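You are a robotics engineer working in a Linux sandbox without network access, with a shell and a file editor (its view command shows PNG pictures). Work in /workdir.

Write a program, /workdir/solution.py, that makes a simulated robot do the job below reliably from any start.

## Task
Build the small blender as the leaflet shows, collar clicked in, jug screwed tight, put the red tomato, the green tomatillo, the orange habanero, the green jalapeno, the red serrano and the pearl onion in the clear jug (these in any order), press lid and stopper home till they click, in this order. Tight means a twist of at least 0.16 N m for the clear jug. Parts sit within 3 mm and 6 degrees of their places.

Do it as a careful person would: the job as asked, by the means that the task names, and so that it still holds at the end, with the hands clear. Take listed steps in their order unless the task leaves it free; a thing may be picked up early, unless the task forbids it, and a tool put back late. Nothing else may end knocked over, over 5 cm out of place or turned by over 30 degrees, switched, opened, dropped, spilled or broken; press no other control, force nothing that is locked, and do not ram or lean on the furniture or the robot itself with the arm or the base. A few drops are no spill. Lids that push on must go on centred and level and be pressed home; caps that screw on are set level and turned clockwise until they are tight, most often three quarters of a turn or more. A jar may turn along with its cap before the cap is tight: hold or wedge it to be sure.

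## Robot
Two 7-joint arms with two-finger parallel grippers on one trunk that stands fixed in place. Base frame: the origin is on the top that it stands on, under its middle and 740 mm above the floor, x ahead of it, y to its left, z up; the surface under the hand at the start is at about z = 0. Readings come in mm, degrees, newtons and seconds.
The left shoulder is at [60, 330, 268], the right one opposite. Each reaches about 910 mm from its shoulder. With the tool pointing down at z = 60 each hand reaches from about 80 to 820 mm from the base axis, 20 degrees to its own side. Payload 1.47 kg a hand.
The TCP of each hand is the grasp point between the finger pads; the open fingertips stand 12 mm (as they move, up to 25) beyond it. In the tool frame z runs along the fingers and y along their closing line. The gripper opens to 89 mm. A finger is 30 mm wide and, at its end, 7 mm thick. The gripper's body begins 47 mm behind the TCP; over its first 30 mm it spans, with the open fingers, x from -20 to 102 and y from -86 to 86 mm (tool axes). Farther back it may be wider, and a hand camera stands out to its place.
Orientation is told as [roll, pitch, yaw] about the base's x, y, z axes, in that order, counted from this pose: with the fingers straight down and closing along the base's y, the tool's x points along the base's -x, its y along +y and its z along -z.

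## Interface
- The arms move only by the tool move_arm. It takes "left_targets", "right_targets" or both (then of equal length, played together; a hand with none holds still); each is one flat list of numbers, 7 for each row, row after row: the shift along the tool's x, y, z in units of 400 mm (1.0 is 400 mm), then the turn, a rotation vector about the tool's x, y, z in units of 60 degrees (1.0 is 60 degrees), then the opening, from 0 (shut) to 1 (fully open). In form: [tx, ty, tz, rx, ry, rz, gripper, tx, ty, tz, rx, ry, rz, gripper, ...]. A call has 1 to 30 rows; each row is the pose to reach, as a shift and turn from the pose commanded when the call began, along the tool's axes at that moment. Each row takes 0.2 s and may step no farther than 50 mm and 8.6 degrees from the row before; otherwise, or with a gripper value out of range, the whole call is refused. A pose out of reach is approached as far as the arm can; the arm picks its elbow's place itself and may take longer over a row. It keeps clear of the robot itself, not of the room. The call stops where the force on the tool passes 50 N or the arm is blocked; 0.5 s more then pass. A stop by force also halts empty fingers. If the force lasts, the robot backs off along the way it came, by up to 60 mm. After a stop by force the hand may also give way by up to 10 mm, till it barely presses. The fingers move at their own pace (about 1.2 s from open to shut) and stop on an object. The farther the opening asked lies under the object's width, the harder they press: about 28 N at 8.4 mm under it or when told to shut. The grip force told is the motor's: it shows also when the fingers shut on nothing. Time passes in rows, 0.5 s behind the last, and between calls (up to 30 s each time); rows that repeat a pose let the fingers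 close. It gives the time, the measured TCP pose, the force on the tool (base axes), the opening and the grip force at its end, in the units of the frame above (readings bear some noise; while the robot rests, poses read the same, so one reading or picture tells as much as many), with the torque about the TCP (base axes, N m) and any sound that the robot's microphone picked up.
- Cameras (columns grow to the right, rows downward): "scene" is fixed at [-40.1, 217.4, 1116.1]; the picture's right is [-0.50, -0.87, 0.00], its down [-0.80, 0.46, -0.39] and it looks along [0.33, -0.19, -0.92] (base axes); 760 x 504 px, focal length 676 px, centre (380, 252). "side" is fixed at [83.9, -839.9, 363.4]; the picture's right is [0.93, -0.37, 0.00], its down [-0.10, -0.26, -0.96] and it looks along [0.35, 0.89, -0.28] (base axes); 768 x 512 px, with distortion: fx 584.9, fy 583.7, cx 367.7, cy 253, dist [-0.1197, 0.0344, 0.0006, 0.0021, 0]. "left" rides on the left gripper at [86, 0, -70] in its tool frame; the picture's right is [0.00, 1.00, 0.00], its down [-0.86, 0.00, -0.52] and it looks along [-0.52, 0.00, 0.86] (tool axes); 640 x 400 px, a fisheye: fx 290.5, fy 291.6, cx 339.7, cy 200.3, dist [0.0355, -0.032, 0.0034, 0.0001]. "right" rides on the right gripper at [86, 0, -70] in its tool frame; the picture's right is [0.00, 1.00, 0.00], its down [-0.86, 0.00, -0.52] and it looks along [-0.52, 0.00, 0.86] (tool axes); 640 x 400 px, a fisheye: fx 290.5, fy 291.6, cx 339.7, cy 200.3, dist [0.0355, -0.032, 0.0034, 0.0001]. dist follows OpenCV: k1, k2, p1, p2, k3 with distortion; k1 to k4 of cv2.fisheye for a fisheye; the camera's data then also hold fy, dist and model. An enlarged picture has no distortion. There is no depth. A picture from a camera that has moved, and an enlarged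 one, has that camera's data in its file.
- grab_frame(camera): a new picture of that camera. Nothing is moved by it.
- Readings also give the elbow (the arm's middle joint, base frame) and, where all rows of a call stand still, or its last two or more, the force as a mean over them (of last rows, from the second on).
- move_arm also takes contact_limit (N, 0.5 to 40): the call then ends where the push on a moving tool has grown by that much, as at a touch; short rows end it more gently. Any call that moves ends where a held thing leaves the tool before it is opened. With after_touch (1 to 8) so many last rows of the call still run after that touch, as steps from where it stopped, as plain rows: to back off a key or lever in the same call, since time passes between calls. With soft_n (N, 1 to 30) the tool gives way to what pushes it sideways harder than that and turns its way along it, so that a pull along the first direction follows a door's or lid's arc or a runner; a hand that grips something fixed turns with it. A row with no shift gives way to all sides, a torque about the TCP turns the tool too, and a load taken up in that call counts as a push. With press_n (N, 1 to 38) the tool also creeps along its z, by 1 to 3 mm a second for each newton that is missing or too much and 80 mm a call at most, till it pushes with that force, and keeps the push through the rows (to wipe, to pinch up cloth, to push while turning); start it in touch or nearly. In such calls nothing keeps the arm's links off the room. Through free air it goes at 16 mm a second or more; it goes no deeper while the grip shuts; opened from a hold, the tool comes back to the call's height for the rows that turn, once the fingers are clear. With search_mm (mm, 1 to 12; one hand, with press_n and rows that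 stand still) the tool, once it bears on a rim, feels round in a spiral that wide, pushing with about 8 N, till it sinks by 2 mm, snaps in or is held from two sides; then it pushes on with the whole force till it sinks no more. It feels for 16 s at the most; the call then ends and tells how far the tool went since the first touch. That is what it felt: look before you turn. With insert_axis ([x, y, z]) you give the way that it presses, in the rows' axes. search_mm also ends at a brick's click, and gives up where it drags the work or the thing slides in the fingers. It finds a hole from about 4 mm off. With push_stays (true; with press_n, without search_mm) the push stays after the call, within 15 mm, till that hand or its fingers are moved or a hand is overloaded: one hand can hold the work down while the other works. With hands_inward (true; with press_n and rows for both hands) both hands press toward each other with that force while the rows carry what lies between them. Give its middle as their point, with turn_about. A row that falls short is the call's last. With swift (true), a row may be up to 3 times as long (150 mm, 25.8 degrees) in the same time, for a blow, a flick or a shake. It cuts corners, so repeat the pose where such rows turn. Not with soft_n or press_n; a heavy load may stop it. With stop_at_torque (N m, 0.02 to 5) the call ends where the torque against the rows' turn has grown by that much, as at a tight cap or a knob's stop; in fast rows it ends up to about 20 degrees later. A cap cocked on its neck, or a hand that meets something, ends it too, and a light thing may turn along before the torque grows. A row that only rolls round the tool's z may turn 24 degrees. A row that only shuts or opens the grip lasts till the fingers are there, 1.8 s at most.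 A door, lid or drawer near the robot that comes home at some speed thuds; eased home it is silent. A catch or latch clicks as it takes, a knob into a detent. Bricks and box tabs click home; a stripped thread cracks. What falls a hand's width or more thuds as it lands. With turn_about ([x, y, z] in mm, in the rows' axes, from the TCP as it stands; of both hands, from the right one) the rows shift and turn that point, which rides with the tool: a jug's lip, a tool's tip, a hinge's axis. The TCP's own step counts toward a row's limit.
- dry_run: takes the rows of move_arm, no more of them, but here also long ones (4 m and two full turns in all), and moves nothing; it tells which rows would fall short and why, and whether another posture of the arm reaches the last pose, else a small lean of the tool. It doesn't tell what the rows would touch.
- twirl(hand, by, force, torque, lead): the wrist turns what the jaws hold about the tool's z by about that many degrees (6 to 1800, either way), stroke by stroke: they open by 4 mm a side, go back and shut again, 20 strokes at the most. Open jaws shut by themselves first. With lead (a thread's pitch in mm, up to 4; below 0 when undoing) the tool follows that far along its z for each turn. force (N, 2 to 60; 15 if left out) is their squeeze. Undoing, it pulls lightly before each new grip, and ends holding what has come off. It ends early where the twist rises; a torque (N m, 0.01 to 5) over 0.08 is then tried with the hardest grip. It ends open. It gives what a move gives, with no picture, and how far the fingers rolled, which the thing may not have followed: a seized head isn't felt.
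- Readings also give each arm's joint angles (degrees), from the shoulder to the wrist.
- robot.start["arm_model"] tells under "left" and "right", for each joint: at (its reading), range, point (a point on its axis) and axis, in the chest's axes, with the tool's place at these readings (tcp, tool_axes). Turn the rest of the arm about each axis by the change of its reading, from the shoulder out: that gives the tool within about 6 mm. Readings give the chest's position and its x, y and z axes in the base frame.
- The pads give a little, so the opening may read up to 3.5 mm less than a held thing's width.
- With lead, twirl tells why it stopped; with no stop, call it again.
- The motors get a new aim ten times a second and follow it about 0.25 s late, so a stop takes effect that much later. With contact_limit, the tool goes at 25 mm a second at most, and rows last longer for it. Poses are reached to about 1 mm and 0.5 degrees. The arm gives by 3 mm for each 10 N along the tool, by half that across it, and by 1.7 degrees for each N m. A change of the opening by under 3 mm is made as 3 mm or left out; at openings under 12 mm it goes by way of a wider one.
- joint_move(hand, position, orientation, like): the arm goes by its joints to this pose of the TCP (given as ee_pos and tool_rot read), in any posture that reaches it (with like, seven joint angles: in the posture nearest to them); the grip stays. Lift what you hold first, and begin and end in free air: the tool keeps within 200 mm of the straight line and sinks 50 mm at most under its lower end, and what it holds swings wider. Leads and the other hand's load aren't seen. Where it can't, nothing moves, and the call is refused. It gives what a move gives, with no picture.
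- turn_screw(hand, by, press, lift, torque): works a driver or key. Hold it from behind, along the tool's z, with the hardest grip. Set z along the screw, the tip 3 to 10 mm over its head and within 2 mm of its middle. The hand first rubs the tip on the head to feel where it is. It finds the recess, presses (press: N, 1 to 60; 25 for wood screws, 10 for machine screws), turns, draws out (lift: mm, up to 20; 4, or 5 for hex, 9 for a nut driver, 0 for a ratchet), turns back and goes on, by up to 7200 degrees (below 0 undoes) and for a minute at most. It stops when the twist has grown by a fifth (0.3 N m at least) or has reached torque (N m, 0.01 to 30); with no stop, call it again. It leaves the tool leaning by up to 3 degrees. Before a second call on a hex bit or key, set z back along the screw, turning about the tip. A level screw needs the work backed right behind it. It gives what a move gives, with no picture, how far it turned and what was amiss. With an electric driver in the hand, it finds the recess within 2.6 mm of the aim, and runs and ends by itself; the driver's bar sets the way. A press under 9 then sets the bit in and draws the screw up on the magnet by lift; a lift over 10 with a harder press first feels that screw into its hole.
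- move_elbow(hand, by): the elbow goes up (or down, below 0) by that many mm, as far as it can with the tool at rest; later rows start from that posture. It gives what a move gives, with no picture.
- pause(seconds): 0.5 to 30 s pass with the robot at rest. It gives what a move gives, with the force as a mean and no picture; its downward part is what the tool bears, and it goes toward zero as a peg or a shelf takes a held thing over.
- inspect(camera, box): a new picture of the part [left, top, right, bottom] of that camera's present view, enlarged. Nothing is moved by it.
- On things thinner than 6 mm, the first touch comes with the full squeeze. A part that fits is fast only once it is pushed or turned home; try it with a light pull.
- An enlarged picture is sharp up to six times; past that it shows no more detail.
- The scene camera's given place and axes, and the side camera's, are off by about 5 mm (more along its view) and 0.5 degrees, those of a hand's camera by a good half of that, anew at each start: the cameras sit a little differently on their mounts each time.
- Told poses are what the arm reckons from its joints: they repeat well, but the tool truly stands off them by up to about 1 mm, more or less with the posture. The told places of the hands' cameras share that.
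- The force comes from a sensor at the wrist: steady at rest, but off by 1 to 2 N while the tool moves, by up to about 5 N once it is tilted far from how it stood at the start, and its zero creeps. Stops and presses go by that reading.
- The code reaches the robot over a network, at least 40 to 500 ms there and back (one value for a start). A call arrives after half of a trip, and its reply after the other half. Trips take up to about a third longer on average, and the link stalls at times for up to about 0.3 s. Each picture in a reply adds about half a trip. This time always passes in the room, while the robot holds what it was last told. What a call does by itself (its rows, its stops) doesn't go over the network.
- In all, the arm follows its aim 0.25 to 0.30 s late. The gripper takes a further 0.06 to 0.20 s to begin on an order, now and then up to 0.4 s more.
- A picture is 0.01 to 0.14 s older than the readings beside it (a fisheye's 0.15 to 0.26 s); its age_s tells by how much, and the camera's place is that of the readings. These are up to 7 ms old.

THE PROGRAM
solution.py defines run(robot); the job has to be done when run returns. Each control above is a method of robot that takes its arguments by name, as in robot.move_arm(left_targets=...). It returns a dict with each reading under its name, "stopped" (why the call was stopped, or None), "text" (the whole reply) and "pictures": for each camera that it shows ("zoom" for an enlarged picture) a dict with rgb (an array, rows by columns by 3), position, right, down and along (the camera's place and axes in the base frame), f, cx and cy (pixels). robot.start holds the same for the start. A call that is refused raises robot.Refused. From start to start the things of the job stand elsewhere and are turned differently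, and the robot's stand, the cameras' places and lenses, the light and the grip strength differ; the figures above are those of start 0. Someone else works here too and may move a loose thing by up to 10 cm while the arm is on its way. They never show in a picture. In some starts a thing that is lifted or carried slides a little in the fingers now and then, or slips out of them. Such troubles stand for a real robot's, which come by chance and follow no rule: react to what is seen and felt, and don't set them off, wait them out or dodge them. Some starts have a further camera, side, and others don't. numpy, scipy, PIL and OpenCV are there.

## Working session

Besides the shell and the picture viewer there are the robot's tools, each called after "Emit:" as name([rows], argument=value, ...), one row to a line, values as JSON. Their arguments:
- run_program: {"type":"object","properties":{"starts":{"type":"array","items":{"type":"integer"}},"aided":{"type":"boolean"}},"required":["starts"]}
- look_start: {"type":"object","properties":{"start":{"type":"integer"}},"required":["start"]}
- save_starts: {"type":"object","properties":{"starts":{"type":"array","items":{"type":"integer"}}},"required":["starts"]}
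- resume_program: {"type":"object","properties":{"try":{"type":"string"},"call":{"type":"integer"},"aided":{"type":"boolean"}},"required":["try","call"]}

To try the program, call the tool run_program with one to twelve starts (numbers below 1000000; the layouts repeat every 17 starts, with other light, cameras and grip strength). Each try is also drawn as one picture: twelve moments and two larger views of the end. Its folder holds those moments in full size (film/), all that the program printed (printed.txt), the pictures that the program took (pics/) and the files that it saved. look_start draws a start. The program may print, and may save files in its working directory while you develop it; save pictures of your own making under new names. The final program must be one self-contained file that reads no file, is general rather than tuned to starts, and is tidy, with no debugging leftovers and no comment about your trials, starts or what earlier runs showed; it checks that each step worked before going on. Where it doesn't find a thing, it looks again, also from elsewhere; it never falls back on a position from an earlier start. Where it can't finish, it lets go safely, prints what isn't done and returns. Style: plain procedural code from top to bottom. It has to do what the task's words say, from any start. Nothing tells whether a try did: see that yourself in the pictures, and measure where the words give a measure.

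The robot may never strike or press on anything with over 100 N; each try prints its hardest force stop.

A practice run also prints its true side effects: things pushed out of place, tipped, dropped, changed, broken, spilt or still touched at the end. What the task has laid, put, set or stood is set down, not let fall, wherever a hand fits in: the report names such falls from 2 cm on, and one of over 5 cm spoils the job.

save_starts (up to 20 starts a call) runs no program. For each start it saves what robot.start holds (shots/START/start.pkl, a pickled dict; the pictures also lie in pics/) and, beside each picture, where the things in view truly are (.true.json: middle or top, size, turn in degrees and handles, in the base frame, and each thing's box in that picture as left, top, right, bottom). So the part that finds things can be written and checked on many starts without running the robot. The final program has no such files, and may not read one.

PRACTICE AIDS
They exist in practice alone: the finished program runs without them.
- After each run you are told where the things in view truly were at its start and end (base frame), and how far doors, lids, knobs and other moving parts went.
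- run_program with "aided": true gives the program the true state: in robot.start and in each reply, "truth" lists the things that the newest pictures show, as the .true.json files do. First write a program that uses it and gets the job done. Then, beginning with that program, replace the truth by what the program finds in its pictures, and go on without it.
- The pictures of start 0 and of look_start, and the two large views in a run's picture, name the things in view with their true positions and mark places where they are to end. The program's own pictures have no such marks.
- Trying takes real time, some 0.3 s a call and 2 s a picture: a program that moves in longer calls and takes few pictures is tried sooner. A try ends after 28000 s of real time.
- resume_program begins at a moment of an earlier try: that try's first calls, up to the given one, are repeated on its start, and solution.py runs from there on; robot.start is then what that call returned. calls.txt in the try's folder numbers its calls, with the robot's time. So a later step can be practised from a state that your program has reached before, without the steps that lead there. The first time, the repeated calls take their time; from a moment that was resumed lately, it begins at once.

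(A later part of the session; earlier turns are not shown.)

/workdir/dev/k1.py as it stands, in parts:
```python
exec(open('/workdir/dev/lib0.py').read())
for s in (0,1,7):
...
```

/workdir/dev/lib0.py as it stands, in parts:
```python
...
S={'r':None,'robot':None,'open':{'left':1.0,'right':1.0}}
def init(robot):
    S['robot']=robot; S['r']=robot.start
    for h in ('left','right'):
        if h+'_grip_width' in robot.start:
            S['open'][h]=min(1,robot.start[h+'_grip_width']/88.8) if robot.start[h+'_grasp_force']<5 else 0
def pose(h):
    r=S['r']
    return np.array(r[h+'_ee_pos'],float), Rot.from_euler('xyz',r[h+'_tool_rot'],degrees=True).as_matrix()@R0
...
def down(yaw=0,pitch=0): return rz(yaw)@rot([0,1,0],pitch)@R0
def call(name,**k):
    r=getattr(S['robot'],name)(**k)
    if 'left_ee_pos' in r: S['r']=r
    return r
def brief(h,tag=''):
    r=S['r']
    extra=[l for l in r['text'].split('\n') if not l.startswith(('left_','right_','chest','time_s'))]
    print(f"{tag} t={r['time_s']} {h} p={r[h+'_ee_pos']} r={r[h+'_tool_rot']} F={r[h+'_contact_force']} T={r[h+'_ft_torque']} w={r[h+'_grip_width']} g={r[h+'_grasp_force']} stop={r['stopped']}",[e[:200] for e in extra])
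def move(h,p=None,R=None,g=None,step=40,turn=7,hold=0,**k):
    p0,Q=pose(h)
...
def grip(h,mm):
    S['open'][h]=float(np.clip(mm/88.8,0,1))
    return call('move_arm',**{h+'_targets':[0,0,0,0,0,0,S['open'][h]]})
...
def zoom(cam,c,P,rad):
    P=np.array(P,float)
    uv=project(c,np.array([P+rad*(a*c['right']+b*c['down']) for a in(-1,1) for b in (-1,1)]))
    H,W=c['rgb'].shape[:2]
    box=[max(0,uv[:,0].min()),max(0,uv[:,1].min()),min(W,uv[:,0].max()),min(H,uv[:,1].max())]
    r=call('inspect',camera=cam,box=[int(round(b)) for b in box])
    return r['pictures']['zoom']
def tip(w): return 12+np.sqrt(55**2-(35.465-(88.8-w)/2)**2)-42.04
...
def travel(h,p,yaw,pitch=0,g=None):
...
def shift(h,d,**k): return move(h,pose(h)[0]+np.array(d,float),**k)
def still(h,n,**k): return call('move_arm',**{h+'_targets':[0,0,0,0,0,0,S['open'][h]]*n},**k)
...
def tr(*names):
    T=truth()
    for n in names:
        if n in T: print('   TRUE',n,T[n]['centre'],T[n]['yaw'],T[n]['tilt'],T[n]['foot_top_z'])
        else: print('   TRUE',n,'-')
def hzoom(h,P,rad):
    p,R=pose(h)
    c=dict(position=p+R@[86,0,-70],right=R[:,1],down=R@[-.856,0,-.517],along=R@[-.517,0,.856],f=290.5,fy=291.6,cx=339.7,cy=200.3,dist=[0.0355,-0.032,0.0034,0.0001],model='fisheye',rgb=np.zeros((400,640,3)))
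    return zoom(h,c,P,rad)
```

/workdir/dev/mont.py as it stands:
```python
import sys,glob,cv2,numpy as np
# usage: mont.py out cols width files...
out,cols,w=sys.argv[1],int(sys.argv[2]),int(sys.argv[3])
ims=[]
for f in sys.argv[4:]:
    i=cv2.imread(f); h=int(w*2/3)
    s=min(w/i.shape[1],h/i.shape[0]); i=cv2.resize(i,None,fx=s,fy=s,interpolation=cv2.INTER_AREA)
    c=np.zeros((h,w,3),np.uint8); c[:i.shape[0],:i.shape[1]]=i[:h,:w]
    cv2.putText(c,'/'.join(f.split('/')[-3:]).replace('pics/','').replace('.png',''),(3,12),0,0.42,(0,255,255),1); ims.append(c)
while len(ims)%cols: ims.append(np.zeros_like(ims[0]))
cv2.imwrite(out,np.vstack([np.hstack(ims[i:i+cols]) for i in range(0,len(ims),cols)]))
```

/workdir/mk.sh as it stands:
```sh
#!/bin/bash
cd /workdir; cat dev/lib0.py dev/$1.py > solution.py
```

Emit:
run_program(starts=[1], aided=true)

```text
start 1: the program ran to its end; ended at 55 s after 26 calls; force stops 0; side effects: none; picture: runs/004_start1/film.png
truly, at the start (base frame, mm): teal motor unit middle [402.0, -176.0, 52.0], turned 10.0 degrees; steel rotor middle [468.0, 58.0, 27.0], turned 179.0 degrees; red gasket middle [295.0, 72.0, 18.0], turned -89.0 degrees; black jug collar middle [203.0, 32.0, 10.0], turned -56.0 degrees; clear jug middle [456.0, 194.0, 44.0], turned -78.0 degrees; red tomato middle [264.0, -424.0, 26.0], turned 103.0 degrees; mini jug top [494.0, 225.0, 50.0], turned -78.0 degrees; green tomatillo middle [232.0, -488.0, 23.0], turned 103.0 degrees; orange habanero middle [326.0, -455.0, 23.0], turned 103.0 degrees; green jalapeno middle [399.0, -491.0, 16.0], turned 161.0 degrees; red serrano middle [368.0, -555.0, 14.0], turned 142.0 degrees; pearl onion middle [295.0, -519.0, 24.0], turned 63.0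 degrees; teal jug lid middle [214.0, -603.0, 22.0], turned -117.0 degrees; black lid stopper middle [339.0, -644.0, 20.0], turned -117.0 degrees; blender leaflet middle [630.0, -158.0, 133.0], turned -90.0 degrees; yellow prep board middle [376.0, 88.0, 10.0], turned -89.0 degrees
truly, at the end (base frame, mm): teal motor unit middle [403.0, -177.0, 52.0], turned 10.0 degrees; steel rotor middle [468.0, 58.0, 27.0], turned 179.0 degrees; red gasket middle [295.0, 72.0, 18.0], turned -89.0 degrees; black jug collar middle [402.0, -174.0, 102.0], turned 12.0 degrees; clear jug middle [456.0, 194.0, 44.0], turned -78.0 degrees; red tomato middle [264.0, -424.0, 26.0], turned 103.0 degrees; mini jug top [494.0, 225.0, 50.0], turned -78.0 degrees; green tomatillo middle [232.0, -488.0, 23.0], turned 103.0 degrees; orange habanero middle [326.0, -455.0, 23.0], turned 103.0 degrees; green jalapeno middle [399.0, -491.0, 16.0], turned 161.0 degrees; red serrano middle [368.0, -555.0, 14.0], turned 142.0 degrees; pearl onion middle [295.0, -519.0, 24.0], turned 63.0 degrees; teal jug lid middle [214.0, -603.0, 22.0], turned -117.0 degrees; black lid stopper middle [339.0, -644.0, 20.0], turned -117.0 degrees; blender leaflet middle [630.0, -158.0, 133.0], turned -90.0 degrees; yellow prep board middle [376.0, 88.0, 10.0], turned -89.0 degrees
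=[0.2, 0.2, 0.4] T=[-0.02, 0.02, 0.0] w=57.9 g=27.0 stop=None ["left joints allow a turn about the tool's z of: [180.0, -160.0]"]
lift t=20.8 left p=[203.7, 31.5, 185.3] r=[-0.1, 0.3, 124.0] F=[0.2, 0.4, -0.5] T=[-0.06, 0.03, 0.01] w=57.9 g=27.9 stop=None ["left joints allow a turn about the tool's z of: [240.0, -220.0]"]
   TRUE black jug collar [204.0, 32.0, 161.0] -56.0 0 [151.0, 171.0]
above t=25.2 left p=[401.3, -172.5, 141.8] r=[-0.1, 0.0, -169.9] F=[0.0, 0.0, -0.5] T=[0.0, 0.0, -0.01] w=57.9 g=27.3 stop=None ["left joints allow a turn about the tool's z of: [260.0, -130.0]"]
   TRUE black jug collar [401.0, -173.0, 117.0] 10.0 0 [107.0, 127.0]
   TRUE teal motor unit [402.0, -176.0, 52.0] 10.0 0 [0.0, 103.0]
touch t=28.1 left p=[401.8, -172.5, 128.0] r=[-0.1, 0.1, -169.9] F=[1.3, -0.1, 0.7] T=[0.0, -0.04, -0.01] w=57.9 g=26.7 stop=stopped in row 7 (left hand): the force on the tool changed by as much as was asked; the commanded pose now lies on the row's line, as far along as the tool got ["left joints allow a turn about the tool's z of: [270.0, -130.0]", "stopped in row 7 (left hand): the force on the tool changed by as much as was asked; the commanded pose now lies on the row's line, as far along as the tool got"]
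   TRUE black jug collar [401.0, -173.0, 103.0] 10.0 0 [93.0, 113.0]
search t=45.5 left p=[402.3, -172.0, 127.6] r=[0.2, -0.1, -167.1] F=[0.5, -1.4, 7.2] T=[0.01, 0.03, 0.0] w=57.9 g=27.2 stop=None ["left joints allow a turn about the tool's z of: [270.0, -130.0]", 'the left tool went since the first touch: [0.7, 0.8, -0.1]']
   TRUE black jug collar [402.0, -172.0, 103.0] 13.0 0 [93.0, 113.0]
press t=48.3 left p=[403.8, -173.2, 124.5] r=[0.2, 0.0, -167.2] F=[-7.8, 5.7, 34.2] T=[1.13, 0.44, 0.02] w=57.9 g=27.4 stop=None ["left joints allow a turn about the tool's z of: [270.0, -130.0]"]
   TRUE black jug collar [402.0, -174.0, 102.0] 12.0 0 [92.0, 112.0]
   TRUE teal motor unit [402.0, -176.0, 52.0] 10.0 0 [0.0, 103.0]
pull t=49.7 left p=[404.2, -173.3, 124.4] r=[0.0, -0.2, -167.1] F=[-9.0, 5.7, 34.6] T=[1.08, 0.02, 0.04] w=57.9 g=27.2 stop=None ["left joints allow a turn about the tool's z of: [270.0, -130.0]"]
pull t=50.7 left p=[404.3, -173.3, 124.5] r=[0.1, 0.0, -167.1] F=[-5.4, 2.3, 29.5] T=[0.94, 0.13, 0.01] w=57.9 g=27.4 stop=None ["left joints allow a turn about the tool's z of: [270.0, -130.0]"]
   TRUE black jug collar [402.0, -174.0, 102.0] 12.0 0 [92.0, 112.0]
   TRUE teal motor unit [403.0, -177.0, 52.0] 10.0 0 [0.0, 103.0]
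```

```bash
cd /workdir; head -c 1500 runs/004_start1/printed.txt | cut -c1-200; P=runs/004_start1/pics; ls $P/*zoom.png; python3 dev/mont.py my/a.png 3 510 $P/*zoom.png
```

```text
look t=1.9 left p=[401.9, -172.8, 173.0] r=[0.2, 0.0, 40.0] F=[0.2, 0.2, -0.2] T=[-0.03, 0.02, 0.0] w=88.8 g=0.1 stop=None ["left joints allow a turn about the tool's z of: [110.0, -270.0]"]
[44.3, 30.4, 14.9, 85.7, -8.2, 65.3, -79.3]
look t=5.8 left p=[400.5, -172.9, 173.1] r=[0.0, -0.1, 129.9] F=[0.3, 0.3, 0.0] T=[-0.04, 0.05, 0.0] w=88.8 g=0.0 stop=None ["left joints allow a turn about the tool's z of: [200.0, -180.0]"]
[54.6, 29.3, 1.6, 86.3, -0.9, 64.5, 6.3]
look t=9.5 left p=[401.2, -171.9, 172.7] r=[0.4, 0.0, -139.7] F=[0.1, 0.0, 0.2] T=[0.0, 0.02, -0.01] w=88.8 g=0.0 stop=None ["left joints allow a turn about the tool's z of: [290.0, -90.0]"]
[67.1, 29.6, -14.4, 87.0, 7.8, 64.0, 91.4]
down t=17.0 left p=[203.3, 32.2, 34.5] r=[-0.2, 0.2, 124.0] F=[0.1, 0.1, 0.0] T=[-0.03, 0.01, 0.0] w=75.9 g=0.0 stop=None ["left joints allow a turn about the tool's z of: [180.0, -160.0]"]
grip t=19.1 left p=[203.5, 32.1, 34.9] r=[-0.1, 0.3, 124.0] F=[0.2, 0.2, 0.4] T=[-0.02, 0.02, 0.0] w=57.9 g=27.0 stop=None ["left joints allow a turn about the tool's z of: [180.0, -160.0]"]
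lift t=20.8 left p=[203.7, 31.5, 185.3] r=[-0.1, 0.3, 124.0] F=[0.2, 0.4, -0.5] T=[-0.06, 0.03, 0.01] w=57.9 g=27.9 stop=None ["left joints allow a turn about the tool's z of: [240.0, -220.0]"]
   TRUE black jug collar [204.0, 32.0, 161.0] -56.0 0 [151.0, 171.0]
above t=25.2 left p=[401.3, -172.5, 141.8] r=[-0.1, 0.0, -169.9] F=[0.0, 0.0, -0.5] T=[0.0, 0.0, -0.01] w=57.9 g=27.3 stop=None ["left joints allow a turn
runs/004_start1/pics/002_zoom.png
runs/004_start1/pics/005_zoom.png
runs/004_start1/pics/007_zoom.png
runs/004_start1/pics/011_zoom.png
runs/004_start1/pics/016_zoom.png
runs/004_start1/pics/020_zoom.png
runs/004_start1/pics/021_zoom.png
runs/004_start1/pics/026_zoom.png
runs/004_start1/pics/032_zoom.png
```

View /workdir/my/a.png

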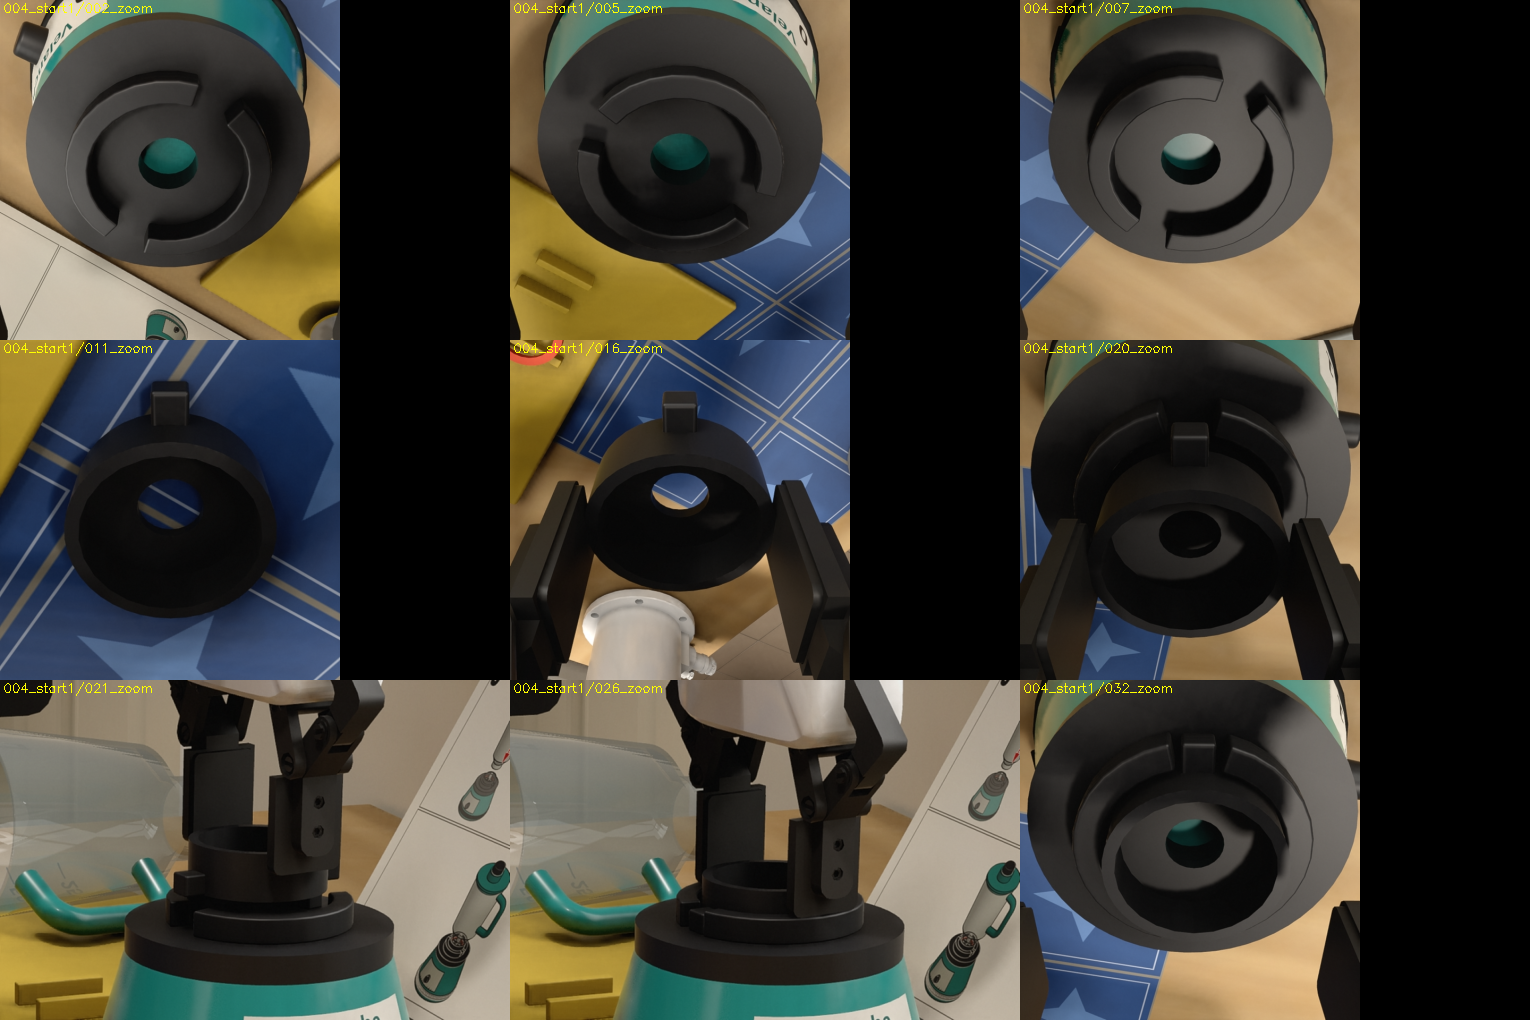

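```bash
cd /workdir; tail -4 runs/004_start1/calls.txt; python3 - <<'E'
import re
s=open('/workdir/dev/lib0.py').read()
s=s.replace("""not l.startswith(('left_','right_','chest','time_s'))]""","""not l.startswith(('left_','right_','chest','time_s','left joints','right joints','stopped in'))]""")
s=s.replace("stop={r['stopped']}","stop={(r['stopped'] or '')[:90]}")
s+='''
def start_of(n): return pickle.load(open(f'/workdir/shots/{n}/start.pkl','rb'))
def truth0(n):
    import json,glob
    return {t['name']:t for f in glob.glob(f'/workdir/shots/{n}/pics/*.true.json') for t in json.load(open(f))['things']}
'''
open('/workdir/dev/lib0.py','w').write(s)
E
cat > dev/e3.py <<'E'
def run(robot):
    init(robot); T=truth0(1); h='left'; side=start_of(1)['pictures']['side']
    print(list(robot.start))
    M=np.array([402.,-173.5,103])
    grip(h,47); move(h,[M[0],M[1],112+tip(47)+4]); 
    shift(h,[0,0,-10],step=2,contact_limit=5); brief(h,'touch'); tr('black jug collar')
    for f in (10,20,28,36):
        still(h,5,press_n=f); brief(h,f'press{f}'); tr('black jug collar','teal motor unit')
    shift(h,[0,0,50]); brief(h); tr('black jug collar')
    c=T['steel rotor']; C=np.array(c['centre']); top=c['foot_top_z'][1]
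    travel(h,[C[0],C[1],180],60,g=40/88.8); move(h,[C[0],C[1],90]); hzoom(h,C,40)
    move(h,[C[0],C[1],top-13+tip(14)],step=15); brief(h,'down')
    grip(h,0); brief(h,'grip')
    shift(h,[0,0,150]); brief(h,'lift'); hzoom(h,pose(h)[0]-[0,0,25],40); tr('steel rotor')
    travel(h,[M[0],M[1],190],120); move(h,[M[0],M[1],112+24+tip(14)+3],down(120)); brief(h,'above')
    hzoom(h,M+[0,0,15],50); zoom('side',side,M+[0,0,25],50); tr('black jug collar','steel rotor')
    shift(h,[0,0,-35],step=3,contact_limit=4); brief(h,'touch'); tr('steel rotor')
    still(h,5,press_n=15); brief(h,'press'); tr('steel rotor')
    grip(h,24); shift(h,[0,0,50]); hzoom(h,M,50); tr('steel rotor')
    c=T['red gasket']; C=np.array(c['centre']); top=c['foot_top_z'][1]
    travel(h,[C[0],C[1],180],180,g=62/88.8); move(h,[C[0],C[1],80]); hzoom(h,C,40)
    move(h,[C[0],C[1],top-4+tip(48)],step=15); brief(h,'down')
    grip(h,52); brief(h,'grip'); grip(h,47); brief(h,'grip'); hzoom(h,C,35)
    shift(h,[0,0,30]); brief(h,'lift'); hzoom(h,pose(h)[0]-[0,0,20],35); tr('red gasket')
E
./mk.sh e3
```

```text
23 50.7 s move_arm
24 53.1 s move_arm
25 54.5 s move_arm
26 54.7 s inspect
```

Emit:
resume_program(try="004_start1", call=25, aided=true)

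```text
start 1: the program ran to its end; ended at 104 s after 33 calls; force stops 0; side effects: none; picture: runs/005_start1/film.png
truly, at the start (base frame, mm): teal motor unit middle [402.0, -176.0, 52.0], turned 10.0 degrees; steel rotor middle [468.0, 58.0, 27.0], turned 179.0 degrees; red gasket middle [295.0, 72.0, 18.0], turned -89.0 degrees; black jug collar middle [203.0, 32.0, 10.0], turned -56.0 degrees; clear jug middle [456.0, 194.0, 44.0], turned -78.0 degrees; red tomato middle [264.0, -424.0, 26.0], turned 103.0 degrees; mini jug top [494.0, 225.0, 50.0], turned -78.0 degrees; green tomatillo middle [232.0, -488.0, 23.0], turned 103.0 degrees; orange habanero middle [326.0, -455.0, 23.0], turned 103.0 degrees; green jalapeno middle [399.0, -491.0, 16.0], turned 161.0 degrees; red serrano middle [368.0, -555.0, 14.0], turned 142.0 degrees; pearl onion middle [295.0, -519.0, 24.0], turned 63.0 degrees; teal jug lid middle [214.0, -603.0, 22.0], turned -117.0 degrees; black lid stopper middle [339.0, -644.0, 20.0], turned -117.0 degrees; blender leaflet middle [630.0, -158.0, 133.0], turned -90.0 degrees; yellow prep board middle [376.0, 88.0, 10.0], turned -89.0 degrees
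truly, at the end (base frame, mm): teal motor unit middle [403.0, -177.0, 52.0], turned 10.0 degrees; steel rotor middle [402.0, -175.0, 105.0], turned -137.0 degrees; red gasket middle [295.0, 72.0, 18.0], turned -89.0 degrees; black jug collar middle [402.0, -174.0, 102.0], turned 12.0 degrees; clear jug middle [456.0, 194.0, 44.0], turned -78.0 degrees; red tomato middle [264.0, -424.0, 26.0], turned 103.0 degrees; mini jug top [494.0, 225.0, 50.0], turned -78.0 degrees; green tomatillo middle [232.0, -488.0, 23.0], turned 103.0 degrees; orange habanero middle [326.0, -455.0, 23.0], turned 103.0 degrees; green jalapeno middle [399.0, -491.0, 16.0], turned 161.0 degrees; red serrano middle [368.0, -555.0, 14.0], turned 142.0 degrees; pearl onion middle [295.0, -519.0, 24.0], turned 63.0 degrees; teal jug lid middle [214.0, -603.0, 22.0], turned -117.0 degrees; black lid stopper middle [339.0, -644.0, 20.0], turned -117.0 degrees; yellow prep board middle [376.0, 88.0, 10.0], turned -89.0 degrees; striped tortilla cloth middle [330.0, 358.0, 18.0], its own corners [[436.0, 322.0, 4.0], [384.0, 402.0, 7.0], [282.0, 331.0, 8.0], [367.0, 354.0, 22.0]], 19% lying open
03] w=45.9 g=6.8 stop= []
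   TRUE black jug collar [402.0, -174.0, 102.0] 12.0 0 [92.0, 112.0]
   TRUE teal motor unit [403.0, -177.0, 52.0] 10.0 0 [0.0, 103.0]
press36 t=68.2 left p=[403.8, -177.2, 134.1] r=[-0.3, 0.0, -167.0] F=[-9.2, 9.0, 38.8] T=[1.01, 0.41, 0.04] w=48.3 g=12.6 stop= []
   TRUE black jug collar [402.0, -174.0, 102.0] 12.0 0 [92.0, 112.0]
   TRUE teal motor unit [403.0, -177.0, 52.0] 10.0 0 [0.0, 103.0]
 t=69.5 left p=[402.5, -172.8, 156.7] r=[0.2, 0.0, -166.9] F=[0.0, 0.4, -0.1] T=[-0.05, 0.0, -0.01] w=46.8 g=0.0 stop=stopped in row 2 (left hand): the held thing left the tool; the commanded pose is now the  []
   TRUE black jug collar [402.0, -174.0, 102.0] 12.0 0 [92.0, 112.0]
down t=77.5 left p=[467.8, 58.5, 57.1] r=[-0.1, 0.0, 60.0] F=[0.4, 0.1, 0.3] T=[-0.01, 0.05, 0.01] w=39.9 g=0.1 stop= []
grip t=79.3 left p=[467.5, 58.6, 56.3] r=[-0.1, 0.0, 60.0] F=[0.2, 0.2, 0.2] T=[-0.05, 0.02, -0.01] w=12.9 g=28.0 stop= []
lift t=80.9 left p=[468.1, 59.2, 206.9] r=[0.0, 0.0, 60.0] F=[0.2, 0.3, -0.7] T=[-0.04, 0.02, 0.01] w=12.9 g=27.2 stop= []
   TRUE steel rotor [468.0, 58.0, 177.0] 163.0 0 [158.0, 196.0]
above t=84.8 left p=[401.3, -175.3, 164.7] r=[0.3, 0.1, 120.2] F=[0.1, 0.2, -0.7] T=[-0.04, 0.0, -0.01] w=12.9 g=28.1 stop= []
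   TRUE black jug collar [402.0, -174.0, 102.0] 12.0 0 [92.0, 112.0]
   TRUE steel rotor [401.0, -176.0, 135.0] -137.0 0 [116.0, 154.0]
touch t=89.0 left p=[401.4, -174.8, 134.3] r=[0.3, 0.0, 120.2] F=[-0.4, 0.5, 0.1] T=[-0.01, -0.04, 0.0] w=12.9 g=28.0 stop=stopped in row 12 (left hand): the force on the tool changed by as much as was asked; the  []
   TRUE steel rotor [402.0, -175.0, 105.0] -137.0 0 [86.0, 123.0]
press t=90.8 left p=[401.5, -174.8, 134.1] r=[0.1, 0.1, 120.2] F=[-5.8, 8.6, 15.4] T=[0.19, 0.05, 0.01] w=12.9 g=27.9 stop= []
   TRUE steel rotor [402.0, -175.0, 105.0] -137.0 0 [86.0, 123.0]
   TRUE steel rotor [402.0, -175.0, 105.0] -137.0 0 [86.0, 123.0]
down t=100.0 left p=[295.4, 72.5, 38.8] r=[0.0, -0.2, 179.8] F=[0.2, 0.3, -0.3] T=[-0.05, 0.04, 0.0] w=62.1 g=0.2 stop= []
grip t=101.4 left p=[295.3, 72.6, 38.9] r=[0.0, -0.2, 179.8] F=[0.2, 0.3, -0.4] T=[-0.04, 0.04, -0.01] w=51.9 g=0.1 stop= []
grip t=102.6 left p=[295.3, 72.6, 38.9] r=[0.0, -0.2, 179.8] F=[0.1, 0.3, -0.5] T=[-0.05, 0.02, 0.0] w=47.1 g=0.7 stop= []
lift t=104.0 left p=[295.0, 72.6, 69.6] r=[0.1, -0.1, 179.8] F=[0.1, -0.2, -0.2] T=[0.03, 0.01, -0.02] w=46.8 g=0.1 stop= []
   TRUE red gasket [295.0, 72.0, 18.0] -89.0 0 [16.0, 20.0]
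```

```bash
cd /workdir; head -c 1900 runs/005_start1/printed.txt | cut -c1-220; P=runs/005_start1/pics; ls $P/*zoom.png | wc -l; python3 dev/mont.py my/a.png 3 510 $(ls $P/*zoom.png | tail -8)
```

```text
['stopped', 'text', 'time_s', 'left_ee_pos', 'left_tool_rot', 'left_contact_force', 'left_ft_torque', 'left_grip_width', 'left_grasp_force', 'left_joint angles', 'left_elbow', 'right_ee_pos', 'right_tool_rot', 'right_con
touch t=59.1 left p=[402.5, -173.4, 135.2] r=[-0.1, -0.2, -167.0] F=[-0.3, 0.4, 0.6] T=[-0.03, -0.02, 0.0] w=46.8 g=0.0 stop=stopped in row 6 (left hand): the force on the tool changed by as much as was asked; the c []
   TRUE black jug collar [402.0, -174.0, 102.0] 12.0 0 [92.0, 112.0]
press10 t=60.9 left p=[402.7, -173.9, 135.0] r=[0.0, -0.1, -167.0] F=[-2.4, 2.6, 9.8] T=[0.15, 0.12, 0.03] w=48.0 g=2.8 stop= []
   TRUE black jug collar [402.0, -174.0, 102.0] 12.0 0 [92.0, 112.0]
   TRUE teal motor unit [403.0, -177.0, 52.0] 10.0 0 [0.0, 103.0]
press20 t=63.5 left p=[403.1, -176.0, 134.5] r=[0.1, 0.2, -167.1] F=[-2.2, 3.3, 18.3] T=[0.31, 0.22, 0.04] w=49.2 g=6.8 stop= []
   TRUE black jug collar [402.0, -174.0, 102.0] 12.0 0 [92.0, 112.0]
   TRUE teal motor unit [403.0, -177.0, 52.0] 10.0 0 [0.0, 103.0]
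press28 t=65.8 left p=[403.4, -176.0, 134.9] r=[0.1, 0.0, -167.0] F=[-5.5, 5.8, 27.3] T=[0.66, 0.29, 0.03] w=45.9 g=6.8 stop= []
   TRUE black jug collar [402.0, -174.0, 102.0] 12.0 0 [92.0, 112.0]
   TRUE teal motor unit [403.0, -177.0, 52.0] 10.0 0 [0.0, 103.0]
press36 t=68.2 left p=[403.8, -177.2, 134.1] r=[-0.3, 0.0, -167.0] F=[-9.2, 9.0, 38.8] T=[1.01, 0.41, 0.04] w=48.3 g=12.6 stop= []
   TRUE black jug collar [402.0, -174.0, 102.0] 12.0 0 [92.0, 112.0]
   TRUE teal motor unit [403.0, -177.0, 52.0] 10.0 0 [0.0, 103.0]
 t=69.5 left p=[402.5, -172.8, 156.7] r=[0.2, 0.0, -166.9] F=[0.0, 0.4, -0.1] T=[-0.05, 0.0, -0.01] w=46.8 g
8
```

View /workdir/my/a.png

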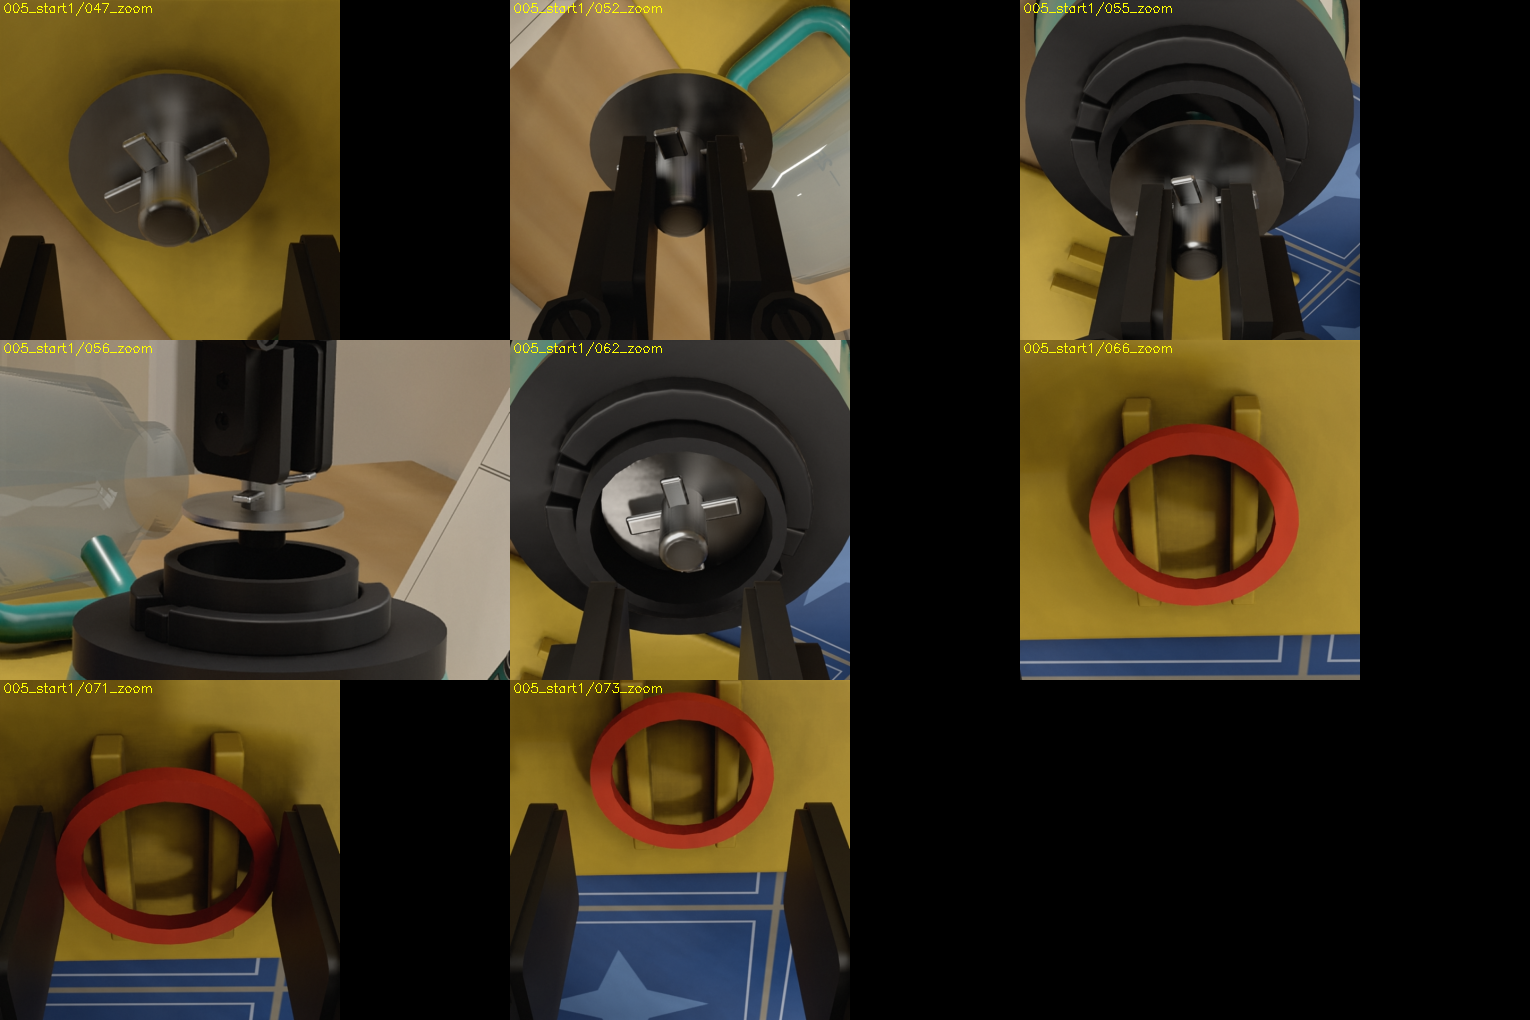

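```bash
cd /workdir; sed -n 15,22p runs/004_start1/calls.txt; python3 - <<'E'
s=open('/workdir/dev/lib0.py').read()
s=s.replace("""    if 'left_ee_pos' in r: S['r']=r
""","""    if 'left_ee_pos' in r:
        S['r']=r
        std=('ee_pos','tool_rot','contact_force','ft_torque','grip_width','grasp_force','joint angles','elbow')
        for l in r['text'].split('\\n'):
            if not l.startswith(tuple(h+'_'+x for h in ('left','right') for x in std)+('chest','time_s','left joints','right joints','stopped in')): print('   >>',name,l[:300])
""")
s=s.replace(",[e[:200] for e in extra])",")")
open('/workdir/dev/lib0.py','w').write(s)
E
cat > dev/e4.py <<'E'
def run(robot):
    init(robot); T=truth0(1); h='left'; side=start_of(1)['pictures']['side']
    brief(h)
    M=np.array([402.,-173.5,103])
    shift(h,[0,0,-25],step=3,contact_limit=3); brief(h,'touch'); tr('black jug collar')
    zoom('side',side,M+[0,0,0],45)
    for f in (4,8,12,16,20,26,32,38):
        r=still(h,5,press_n=f); brief(h,f'press{f}'); tr('black jug collar')
    print(r['text'])
    zoom('side',side,M+[0,0,0],45)
    for i in range(8):
        shift(h,[0,0,2.5]); brief(h,'pull'); tr('black jug collar','teal motor unit')
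E
./mk.sh e4
```

```text
15 25.2 s move_arm
16 25.4 s inspect
17 25.8 s inspect
18 28.1 s move_arm
19 45.5 s move_arm
20 48.3 s move_arm
21 48.6 s inspect
22 49.7 s move_arm
```

Emit:
resume_program(try="004_start1", call=16, aided=true)

```text
start 1: the program ran to its end; ended at 51 s after 19 calls; force stops 0; side effects: mini motor is still touched; mini collar is still touched; picture: runs/006_start1/film.png
truly, at the start (base frame, mm): teal motor unit middle [402.0, -176.0, 52.0], turned 10.0 degrees; steel rotor middle [468.0, 58.0, 27.0], turned 179.0 degrees; red gasket middle [295.0, 72.0, 18.0], turned -89.0 degrees; black jug collar middle [203.0, 32.0, 10.0], turned -56.0 degrees; clear jug middle [456.0, 194.0, 44.0], turned -78.0 degrees; red tomato middle [264.0, -424.0, 26.0], turned 103.0 degrees; mini jug top [494.0, 225.0, 50.0], turned -78.0 degrees; green tomatillo middle [232.0, -488.0, 23.0], turned 103.0 degrees; orange habanero middle [326.0, -455.0, 23.0], turned 103.0 degrees; green jalapeno middle [399.0, -491.0, 16.0], turned 161.0 degrees; red serrano middle [368.0, -555.0, 14.0], turned 142.0 degrees; pearl onion middle [295.0, -519.0, 24.0], turned 63.0 degrees; teal jug lid middle [214.0, -603.0, 22.0], turned -117.0 degrees; black lid stopper middle [339.0, -644.0, 20.0], turned -117.0 degrees; blender leaflet middle [630.0, -158.0, 133.0], turned -90.0 degrees; yellow prep board middle [376.0, 88.0, 10.0], turned -89.0 degrees
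truly, at the end (base frame, mm): teal motor unit middle [403.0, -177.0, 52.0], turned 10.0 degrees; steel rotor middle [468.0, 58.0, 27.0], turned 179.0 degrees; red gasket middle [295.0, 72.0, 18.0], turned -89.0 degrees; black jug collar middle [402.0, -173.0, 102.0], turned 10.0 degrees; clear jug middle [456.0, 194.0, 44.0], turned -78.0 degrees; red tomato middle [264.0, -424.0, 26.0], turned 103.0 degrees; mini jug top [494.0, 225.0, 50.0], turned -78.0 degrees; green tomatillo middle [232.0, -488.0, 23.0], turned 103.0 degrees; orange habanero middle [326.0, -455.0, 23.0], turned 103.0 degrees; green jalapeno middle [399.0, -491.0, 16.0], turned 161.0 degrees; red serrano middle [368.0, -555.0, 14.0], turned 142.0 degrees; pearl onion middle [295.0, -519.0, 24.0], turned 63.0 degrees; teal jug lid middle [214.0, -603.0, 22.0], turned -117.0 degrees; black lid stopper middle [339.0, -644.0, 20.0], turned -117.0 degrees; blender leaflet middle [630.0, -158.0, 133.0], turned -90.0 degrees; yellow prep board middle [376.0, 88.0, 10.0], turned -89.0 degrees
ce: [-0.2, -0.3, -0.2]
right_mean force: [-0.05, -0.13, -0.06]
right_ft_torque: [0.03, -0.03, -0.01]
right_grip_width: 88.8
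right_grasp_force: 0.1
right_joint angles: [-76.1, -15.4, -7.9, 120.1, -2.2, 75.1, 96.8]
right_elbow: [46.0, -305.0, 564.1]
left joints allow a turn about the tool's z of: [270.0, -130.0]
chest position: [-0.0, 0.1, 268.1]
chest axes: [[1.0, 0.0, 0.0005], [0.0, 1.0, -0.0002], [-0.0005, 0.0002, 1.0]]
pull t=44.1 left p=[403.7, -173.1, 124.6] r=[0.0, 0.1, -169.5] F=[-4.6, 15.0, 33.3] T=[-0.01, 0.49, 0.24] w=57.6 g=28.0 stop=
   TRUE black jug collar [402.0, -173.0, 102.0] 10.0 0 [92.0, 112.0]
   TRUE teal motor unit [403.0, -177.0, 52.0] 10.0 0 [0.0, 103.0]
pull t=45.1 left p=[403.8, -173.0, 124.6] r=[0.0, 0.0, -169.6] F=[-5.2, 13.5, 31.8] T=[0.82, 0.43, 0.14] w=57.9 g=28.3 stop=
   TRUE black jug collar [402.0, -173.0, 102.0] 10.0 0 [92.0, 112.0]
   TRUE teal motor unit [403.0, -177.0, 52.0] 10.0 0 [0.0, 103.0]
pull t=46.1 left p=[403.9, -173.0, 124.6] r=[0.0, 0.0, -169.6] F=[-2.7, 6.9, 25.3] T=[1.45, 0.31, 0.12] w=57.9 g=27.4 stop=
   TRUE black jug collar [402.0, -173.0, 102.0] 10.0 0 [92.0, 112.0]
   TRUE teal motor unit [403.0, -177.0, 52.0] 10.0 0 [0.0, 103.0]
pull t=47.1 left p=[403.9, -173.0, 124.6] r=[0.0, 0.0, -169.7] F=[1.0, 4.5, 22.0] T=[1.29, 0.8, 0.11] w=57.9 g=27.2 stop=
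   TRUE black jug collar [402.0, -173.0, 102.0] 10.0 0 [92.0, 112.0]
   TRUE teal motor unit [403.0, -177.0, 52.0] 10.0 0 [0.0, 103.0]
pull t=48.1 left p=[403.9, -173.0, 124.6] r=[0.0, 0.0, -169.7] F=[1.8, 4.3, 15.0] T=[-0.3, 0.18, -0.06] w=57.9 g=28.0 stop=
   TRUE black jug collar [402.0, -173.0, 102.0] 10.0 0 [92.0, 112.0]
   TRUE teal motor unit [403.0, -177.0, 52.0] 10.0 0 [0.0, 103.0]
pull t=49.1 left p=[403.9, -172.9, 124.6] r=[0.0, 0.0, -169.7] F=[2.2, 4.1, 13.1] T=[-0.07, -0.01, 0.01] w=57.9 g=27.5 stop=
   TRUE black jug collar [402.0, -173.0, 102.0] 10.0 0 [92.0, 112.0]
   TRUE teal motor unit [403.0, -177.0, 52.0] 10.0 0 [0.0, 103.0]
pull t=50.1 left p=[403.9, -172.9, 124.6] r=[0.0, 0.0, -169.7] F=[2.5, 1.8, 9.6] T=[0.11, -0.11, -0.01] w=57.9 g=27.5 stop=
   TRUE black jug collar [402.0, -173.0, 102.0] 10.0 0 [92.0, 112.0]
   TRUE teal motor unit [403.0, -177.0, 52.0] 10.0 0 [0.0, 103.0]
pull t=51.1 left p=[403.9, -172.9, 124.6] r=[0.0, 0.0, -169.8] F=[4.6, -0.8, 5.1] T=[-0.02, -0.07, 0.04] w=57.9 g=26.8 stop=
   TRUE black jug collar [402.0, -173.0, 102.0] 10.0 0 [92.0, 112.0]
   TRUE teal motor unit [403.0, -177.0, 52.0] 10.0 0 [0.0, 103.0]
```

```bash
cd /workdir; cut -c1-170 runs/006_start1/printed.txt | grep -v '^right\|^chest' | head -60
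```

```text
 t=25.4 left p=[401.0, -172.7, 142.1] r=[-0.1, 0.0, -169.9] F=[0.1, 0.0, -0.5] T=[0.0, 0.01, 0.0] w=57.9 g=27.0 stop=
touch t=27.8 left p=[401.8, -172.7, 128.1] r=[0.0, 0.2, -169.8] F=[1.3, -0.2, 0.9] T=[0.0, 0.01, 0.0] w=57.9 g=27.1 stop=stopped in row 7 (left hand): the force on the to
   TRUE black jug collar [401.0, -173.0, 103.0] 10.0 0 [93.0, 113.0]
   >> move_arm left_mean force: [1.63, 0.57, 3.17]
   >> move_arm right_mean force: [-0.07, -0.09, -0.03]
press4 t=30.0 left p=[402.0, -173.0, 128.1] r=[0.0, 0.0, -169.8] F=[1.7, 0.9, 3.5] T=[0.06, -0.05, 0.0] w=57.9 g=27.1 stop=
   TRUE black jug collar [401.0, -173.0, 103.0] 10.0 0 [93.0, 113.0]
   >> move_arm left_mean force: [0.73, 2.25, 6.87]
   >> move_arm right_mean force: [-0.12, -0.1, -0.03]
press8 t=31.8 left p=[402.0, -173.2, 127.8] r=[0.0, -0.1, -169.8] F=[0.7, 2.5, 7.8] T=[0.13, 0.01, -0.01] w=57.9 g=27.3 stop=
   TRUE black jug collar [402.0, -173.0, 103.0] 10.0 0 [93.0, 113.0]
   >> move_arm left_mean force: [-0.25, 2.95, 10.94]
   >> move_arm right_mean force: [-0.12, -0.07, -0.05]
press12 t=33.5 left p=[402.2, -173.2, 127.6] r=[0.1, -0.1, -169.8] F=[-0.4, 3.2, 11.8] T=[0.16, 0.05, -0.01] w=57.9 g=26.4 stop=
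   TRUE black jug collar [402.0, -173.0, 103.0] 10.0 0 [93.0, 113.0]
   >> move_arm left_mean force: [-1.23, 5.82, 14.61]
   >> move_arm right_mean force: [-0.18, -0.09, -0.06]
   >> move_arm heard: snap
press16 t=35.4 left p=[402.4, -172.7, 126.7] r=[0.1, -0.1, -169.8] F=[-2.2, 7.8, 17.2] T=[0.21, 0.07, -0.03] w=57.9 g=27.5 stop=
   TRUE black jug collar [402.0, -173.0, 102.0] 10.0 0 [92.0, 112.0]
   >> move_arm left_mean force: [-3.09, 8.82, 19.33]
   >> move_arm right_mean force: [-0.16, -0.1, -0.07]
press20 t=37.1 left p=[402.4, -172.7, 126.6] r=[0.1, -0.1, -169.8] F=[-3.4, 9.2, 20.2] T=[0.28, 0.1, -0.03] w=57.9 g=27.7 stop=
   TRUE black jug collar [402.0, -173.0, 102.0] 10.0 0 [92.0, 112.0]
   >> move_arm left_mean force: [-4.23, 10.69, 23.24]
   >> move_arm right_mean force: [-0.16, -0.11, -0.1]
press26 t=38.9 left p=[402.8, -172.7, 124.6] r=[0.0, 0.0, -169.6] F=[-4.0, 11.5, 25.3] T=[-0.02, 0.42, 0.17] w=57.9 g=27.4 stop=
   TRUE black jug collar [402.0, -173.0, 102.0] 10.0 0 [92.0, 112.0]
   >> move_arm left_mean force: [-7.31, 14.32, 31.0]
   >> move_arm right_mean force: [-0.13, -0.14, -0.08]
press32 t=40.7 left p=[403.1, -172.7, 124.6] r=[0.1, 0.0, -169.6] F=[-5.4, 10.1, 27.4] T=[0.49, 0.11, 0.14] w=57.9 g=28.0 stop=
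   TRUE black jug collar [402.0, -173.0, 102.0] 10.0 0 [92.0, 112.0]
   >> move_arm left_mean force: [-8.55, 15.48, 36.55]
   >> move_arm right_mean force: [-0.05, -0.13, -0.06]
press38 t=42.5 left p=[403.5, -173.1, 124.6] r=[0.1, 0.0, -169.6] F=[-8.1, 12.9, 40.7] T=[1.38, 0.68, 0.13] w=57.6 g=28.3 stop=
   TRUE black jug collar [402.0, -173.0, 102.0] 10.0 0 [92.0, 112.0]
time_s: 42.5
left_ee_pos: [403.5, -173.1, 124.6]
left_tool_rot: [0.1, 0.0, -169.6]
left_contact_force: [-8.1, 12.9, 40.7]
left_mean force: [-8.55, 15.48, 36.55]
left_ft_torque: [1.38, 0.68, 0.13]
left_grip_width: 57.6
left_grasp_force: 28.3
left_joint angles: [65.9, 33.1, -13.0, 89.5, 8.4, 58.4, 61.0]
left_elbow: [153.0, 150.0, 486.0]
left joints allow a turn about the tool's z of: [270.0, -130.0]
pull t=44.1 left p=[403.7, -173.1, 124.6] r=[0.0, 0.1, -169.5] F=[-4.6, 15.0, 33.3] T=[-0.01, 0.49, 0.24] w=57.6 g=28.0 stop=
   TRUE black jug collar [402.0, -173.0, 102.0] 10.0 0 [92.0, 112.0]
   TRUE teal motor unit [403.0, -177.0, 52.0] 10.0 0 [0.0, 103.0]
pull t=45.1 left p=[403.8, -173.0, 124.6] r=[0.0, 0.0, -169.6] F=[-5.2, 13.5, 31.8] T=[0.82, 0.43, 0.14] w=57.9 g=28.3 stop=
   TRUE black jug collar [402.0, -173.0, 102.0] 10.0 0 [92.0, 112.0]
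   TRUE teal motor unit [403.0, -177.0, 52.0] 10.0 0 [0.0, 103.0]
pull t=46.1 left p=[403.9, -173.0, 124.6] r=[0.0, 0.0, -169.6] F=[-2.7, 6.9, 25.3] T=[1.45, 0.31, 0.12] w=57.9 g=27.4 stop=
   TRUE black jug collar [402.0, -173.0, 102.0] 10.0 0 [92.0, 112.0]
   TRUE teal motor unit [403.0, -177.0, 52.0] 10.0 0 [0.0, 103.0]
pull t=47.1 left p=[403.9, -173.0, 124.6] r=[0.0, 0.0, -169.7] F=[1.0, 4.5, 22.0] T=[1.29, 0.8, 0.11] w=57.9 g=27.2 stop=
   TRUE black jug collar [402.0, -173.0, 102.0] 10.0 0 [92.0, 112.0]
   TRUE teal motor unit [403.0, -177.0, 52.0] 10.0 0 [0.0, 103.0]
pull t=48.1 left p=[403.9, -173.0, 124.6] r=[0.0, 0.0, -169.7] F=[1.8, 4.3, 15.0] T=[-0.3, 0.18, -0.06] w=57.9 g=28.0 stop=
```

```bash
cd /workdir; sed -i "s/'grasp_force','joint angles','elbow')/'grasp_force','joint angles','elbow','mean force')/" dev/lib0.py; cat > dev/e5.py <<'E'
def run(robot):
    init(robot); T=truth0(1); h='left'; side=start_of(1)['pictures']['side']
    brief(h)
    shift(h,[0,0,14],step=3); brief(h,'pull')
    for i in range(6):
        shift(h,[0,0,2.5]); brief(h,'pull'); tr('black jug collar','teal motor unit')
E
./mk.sh e5
```

```text
(no output)
```

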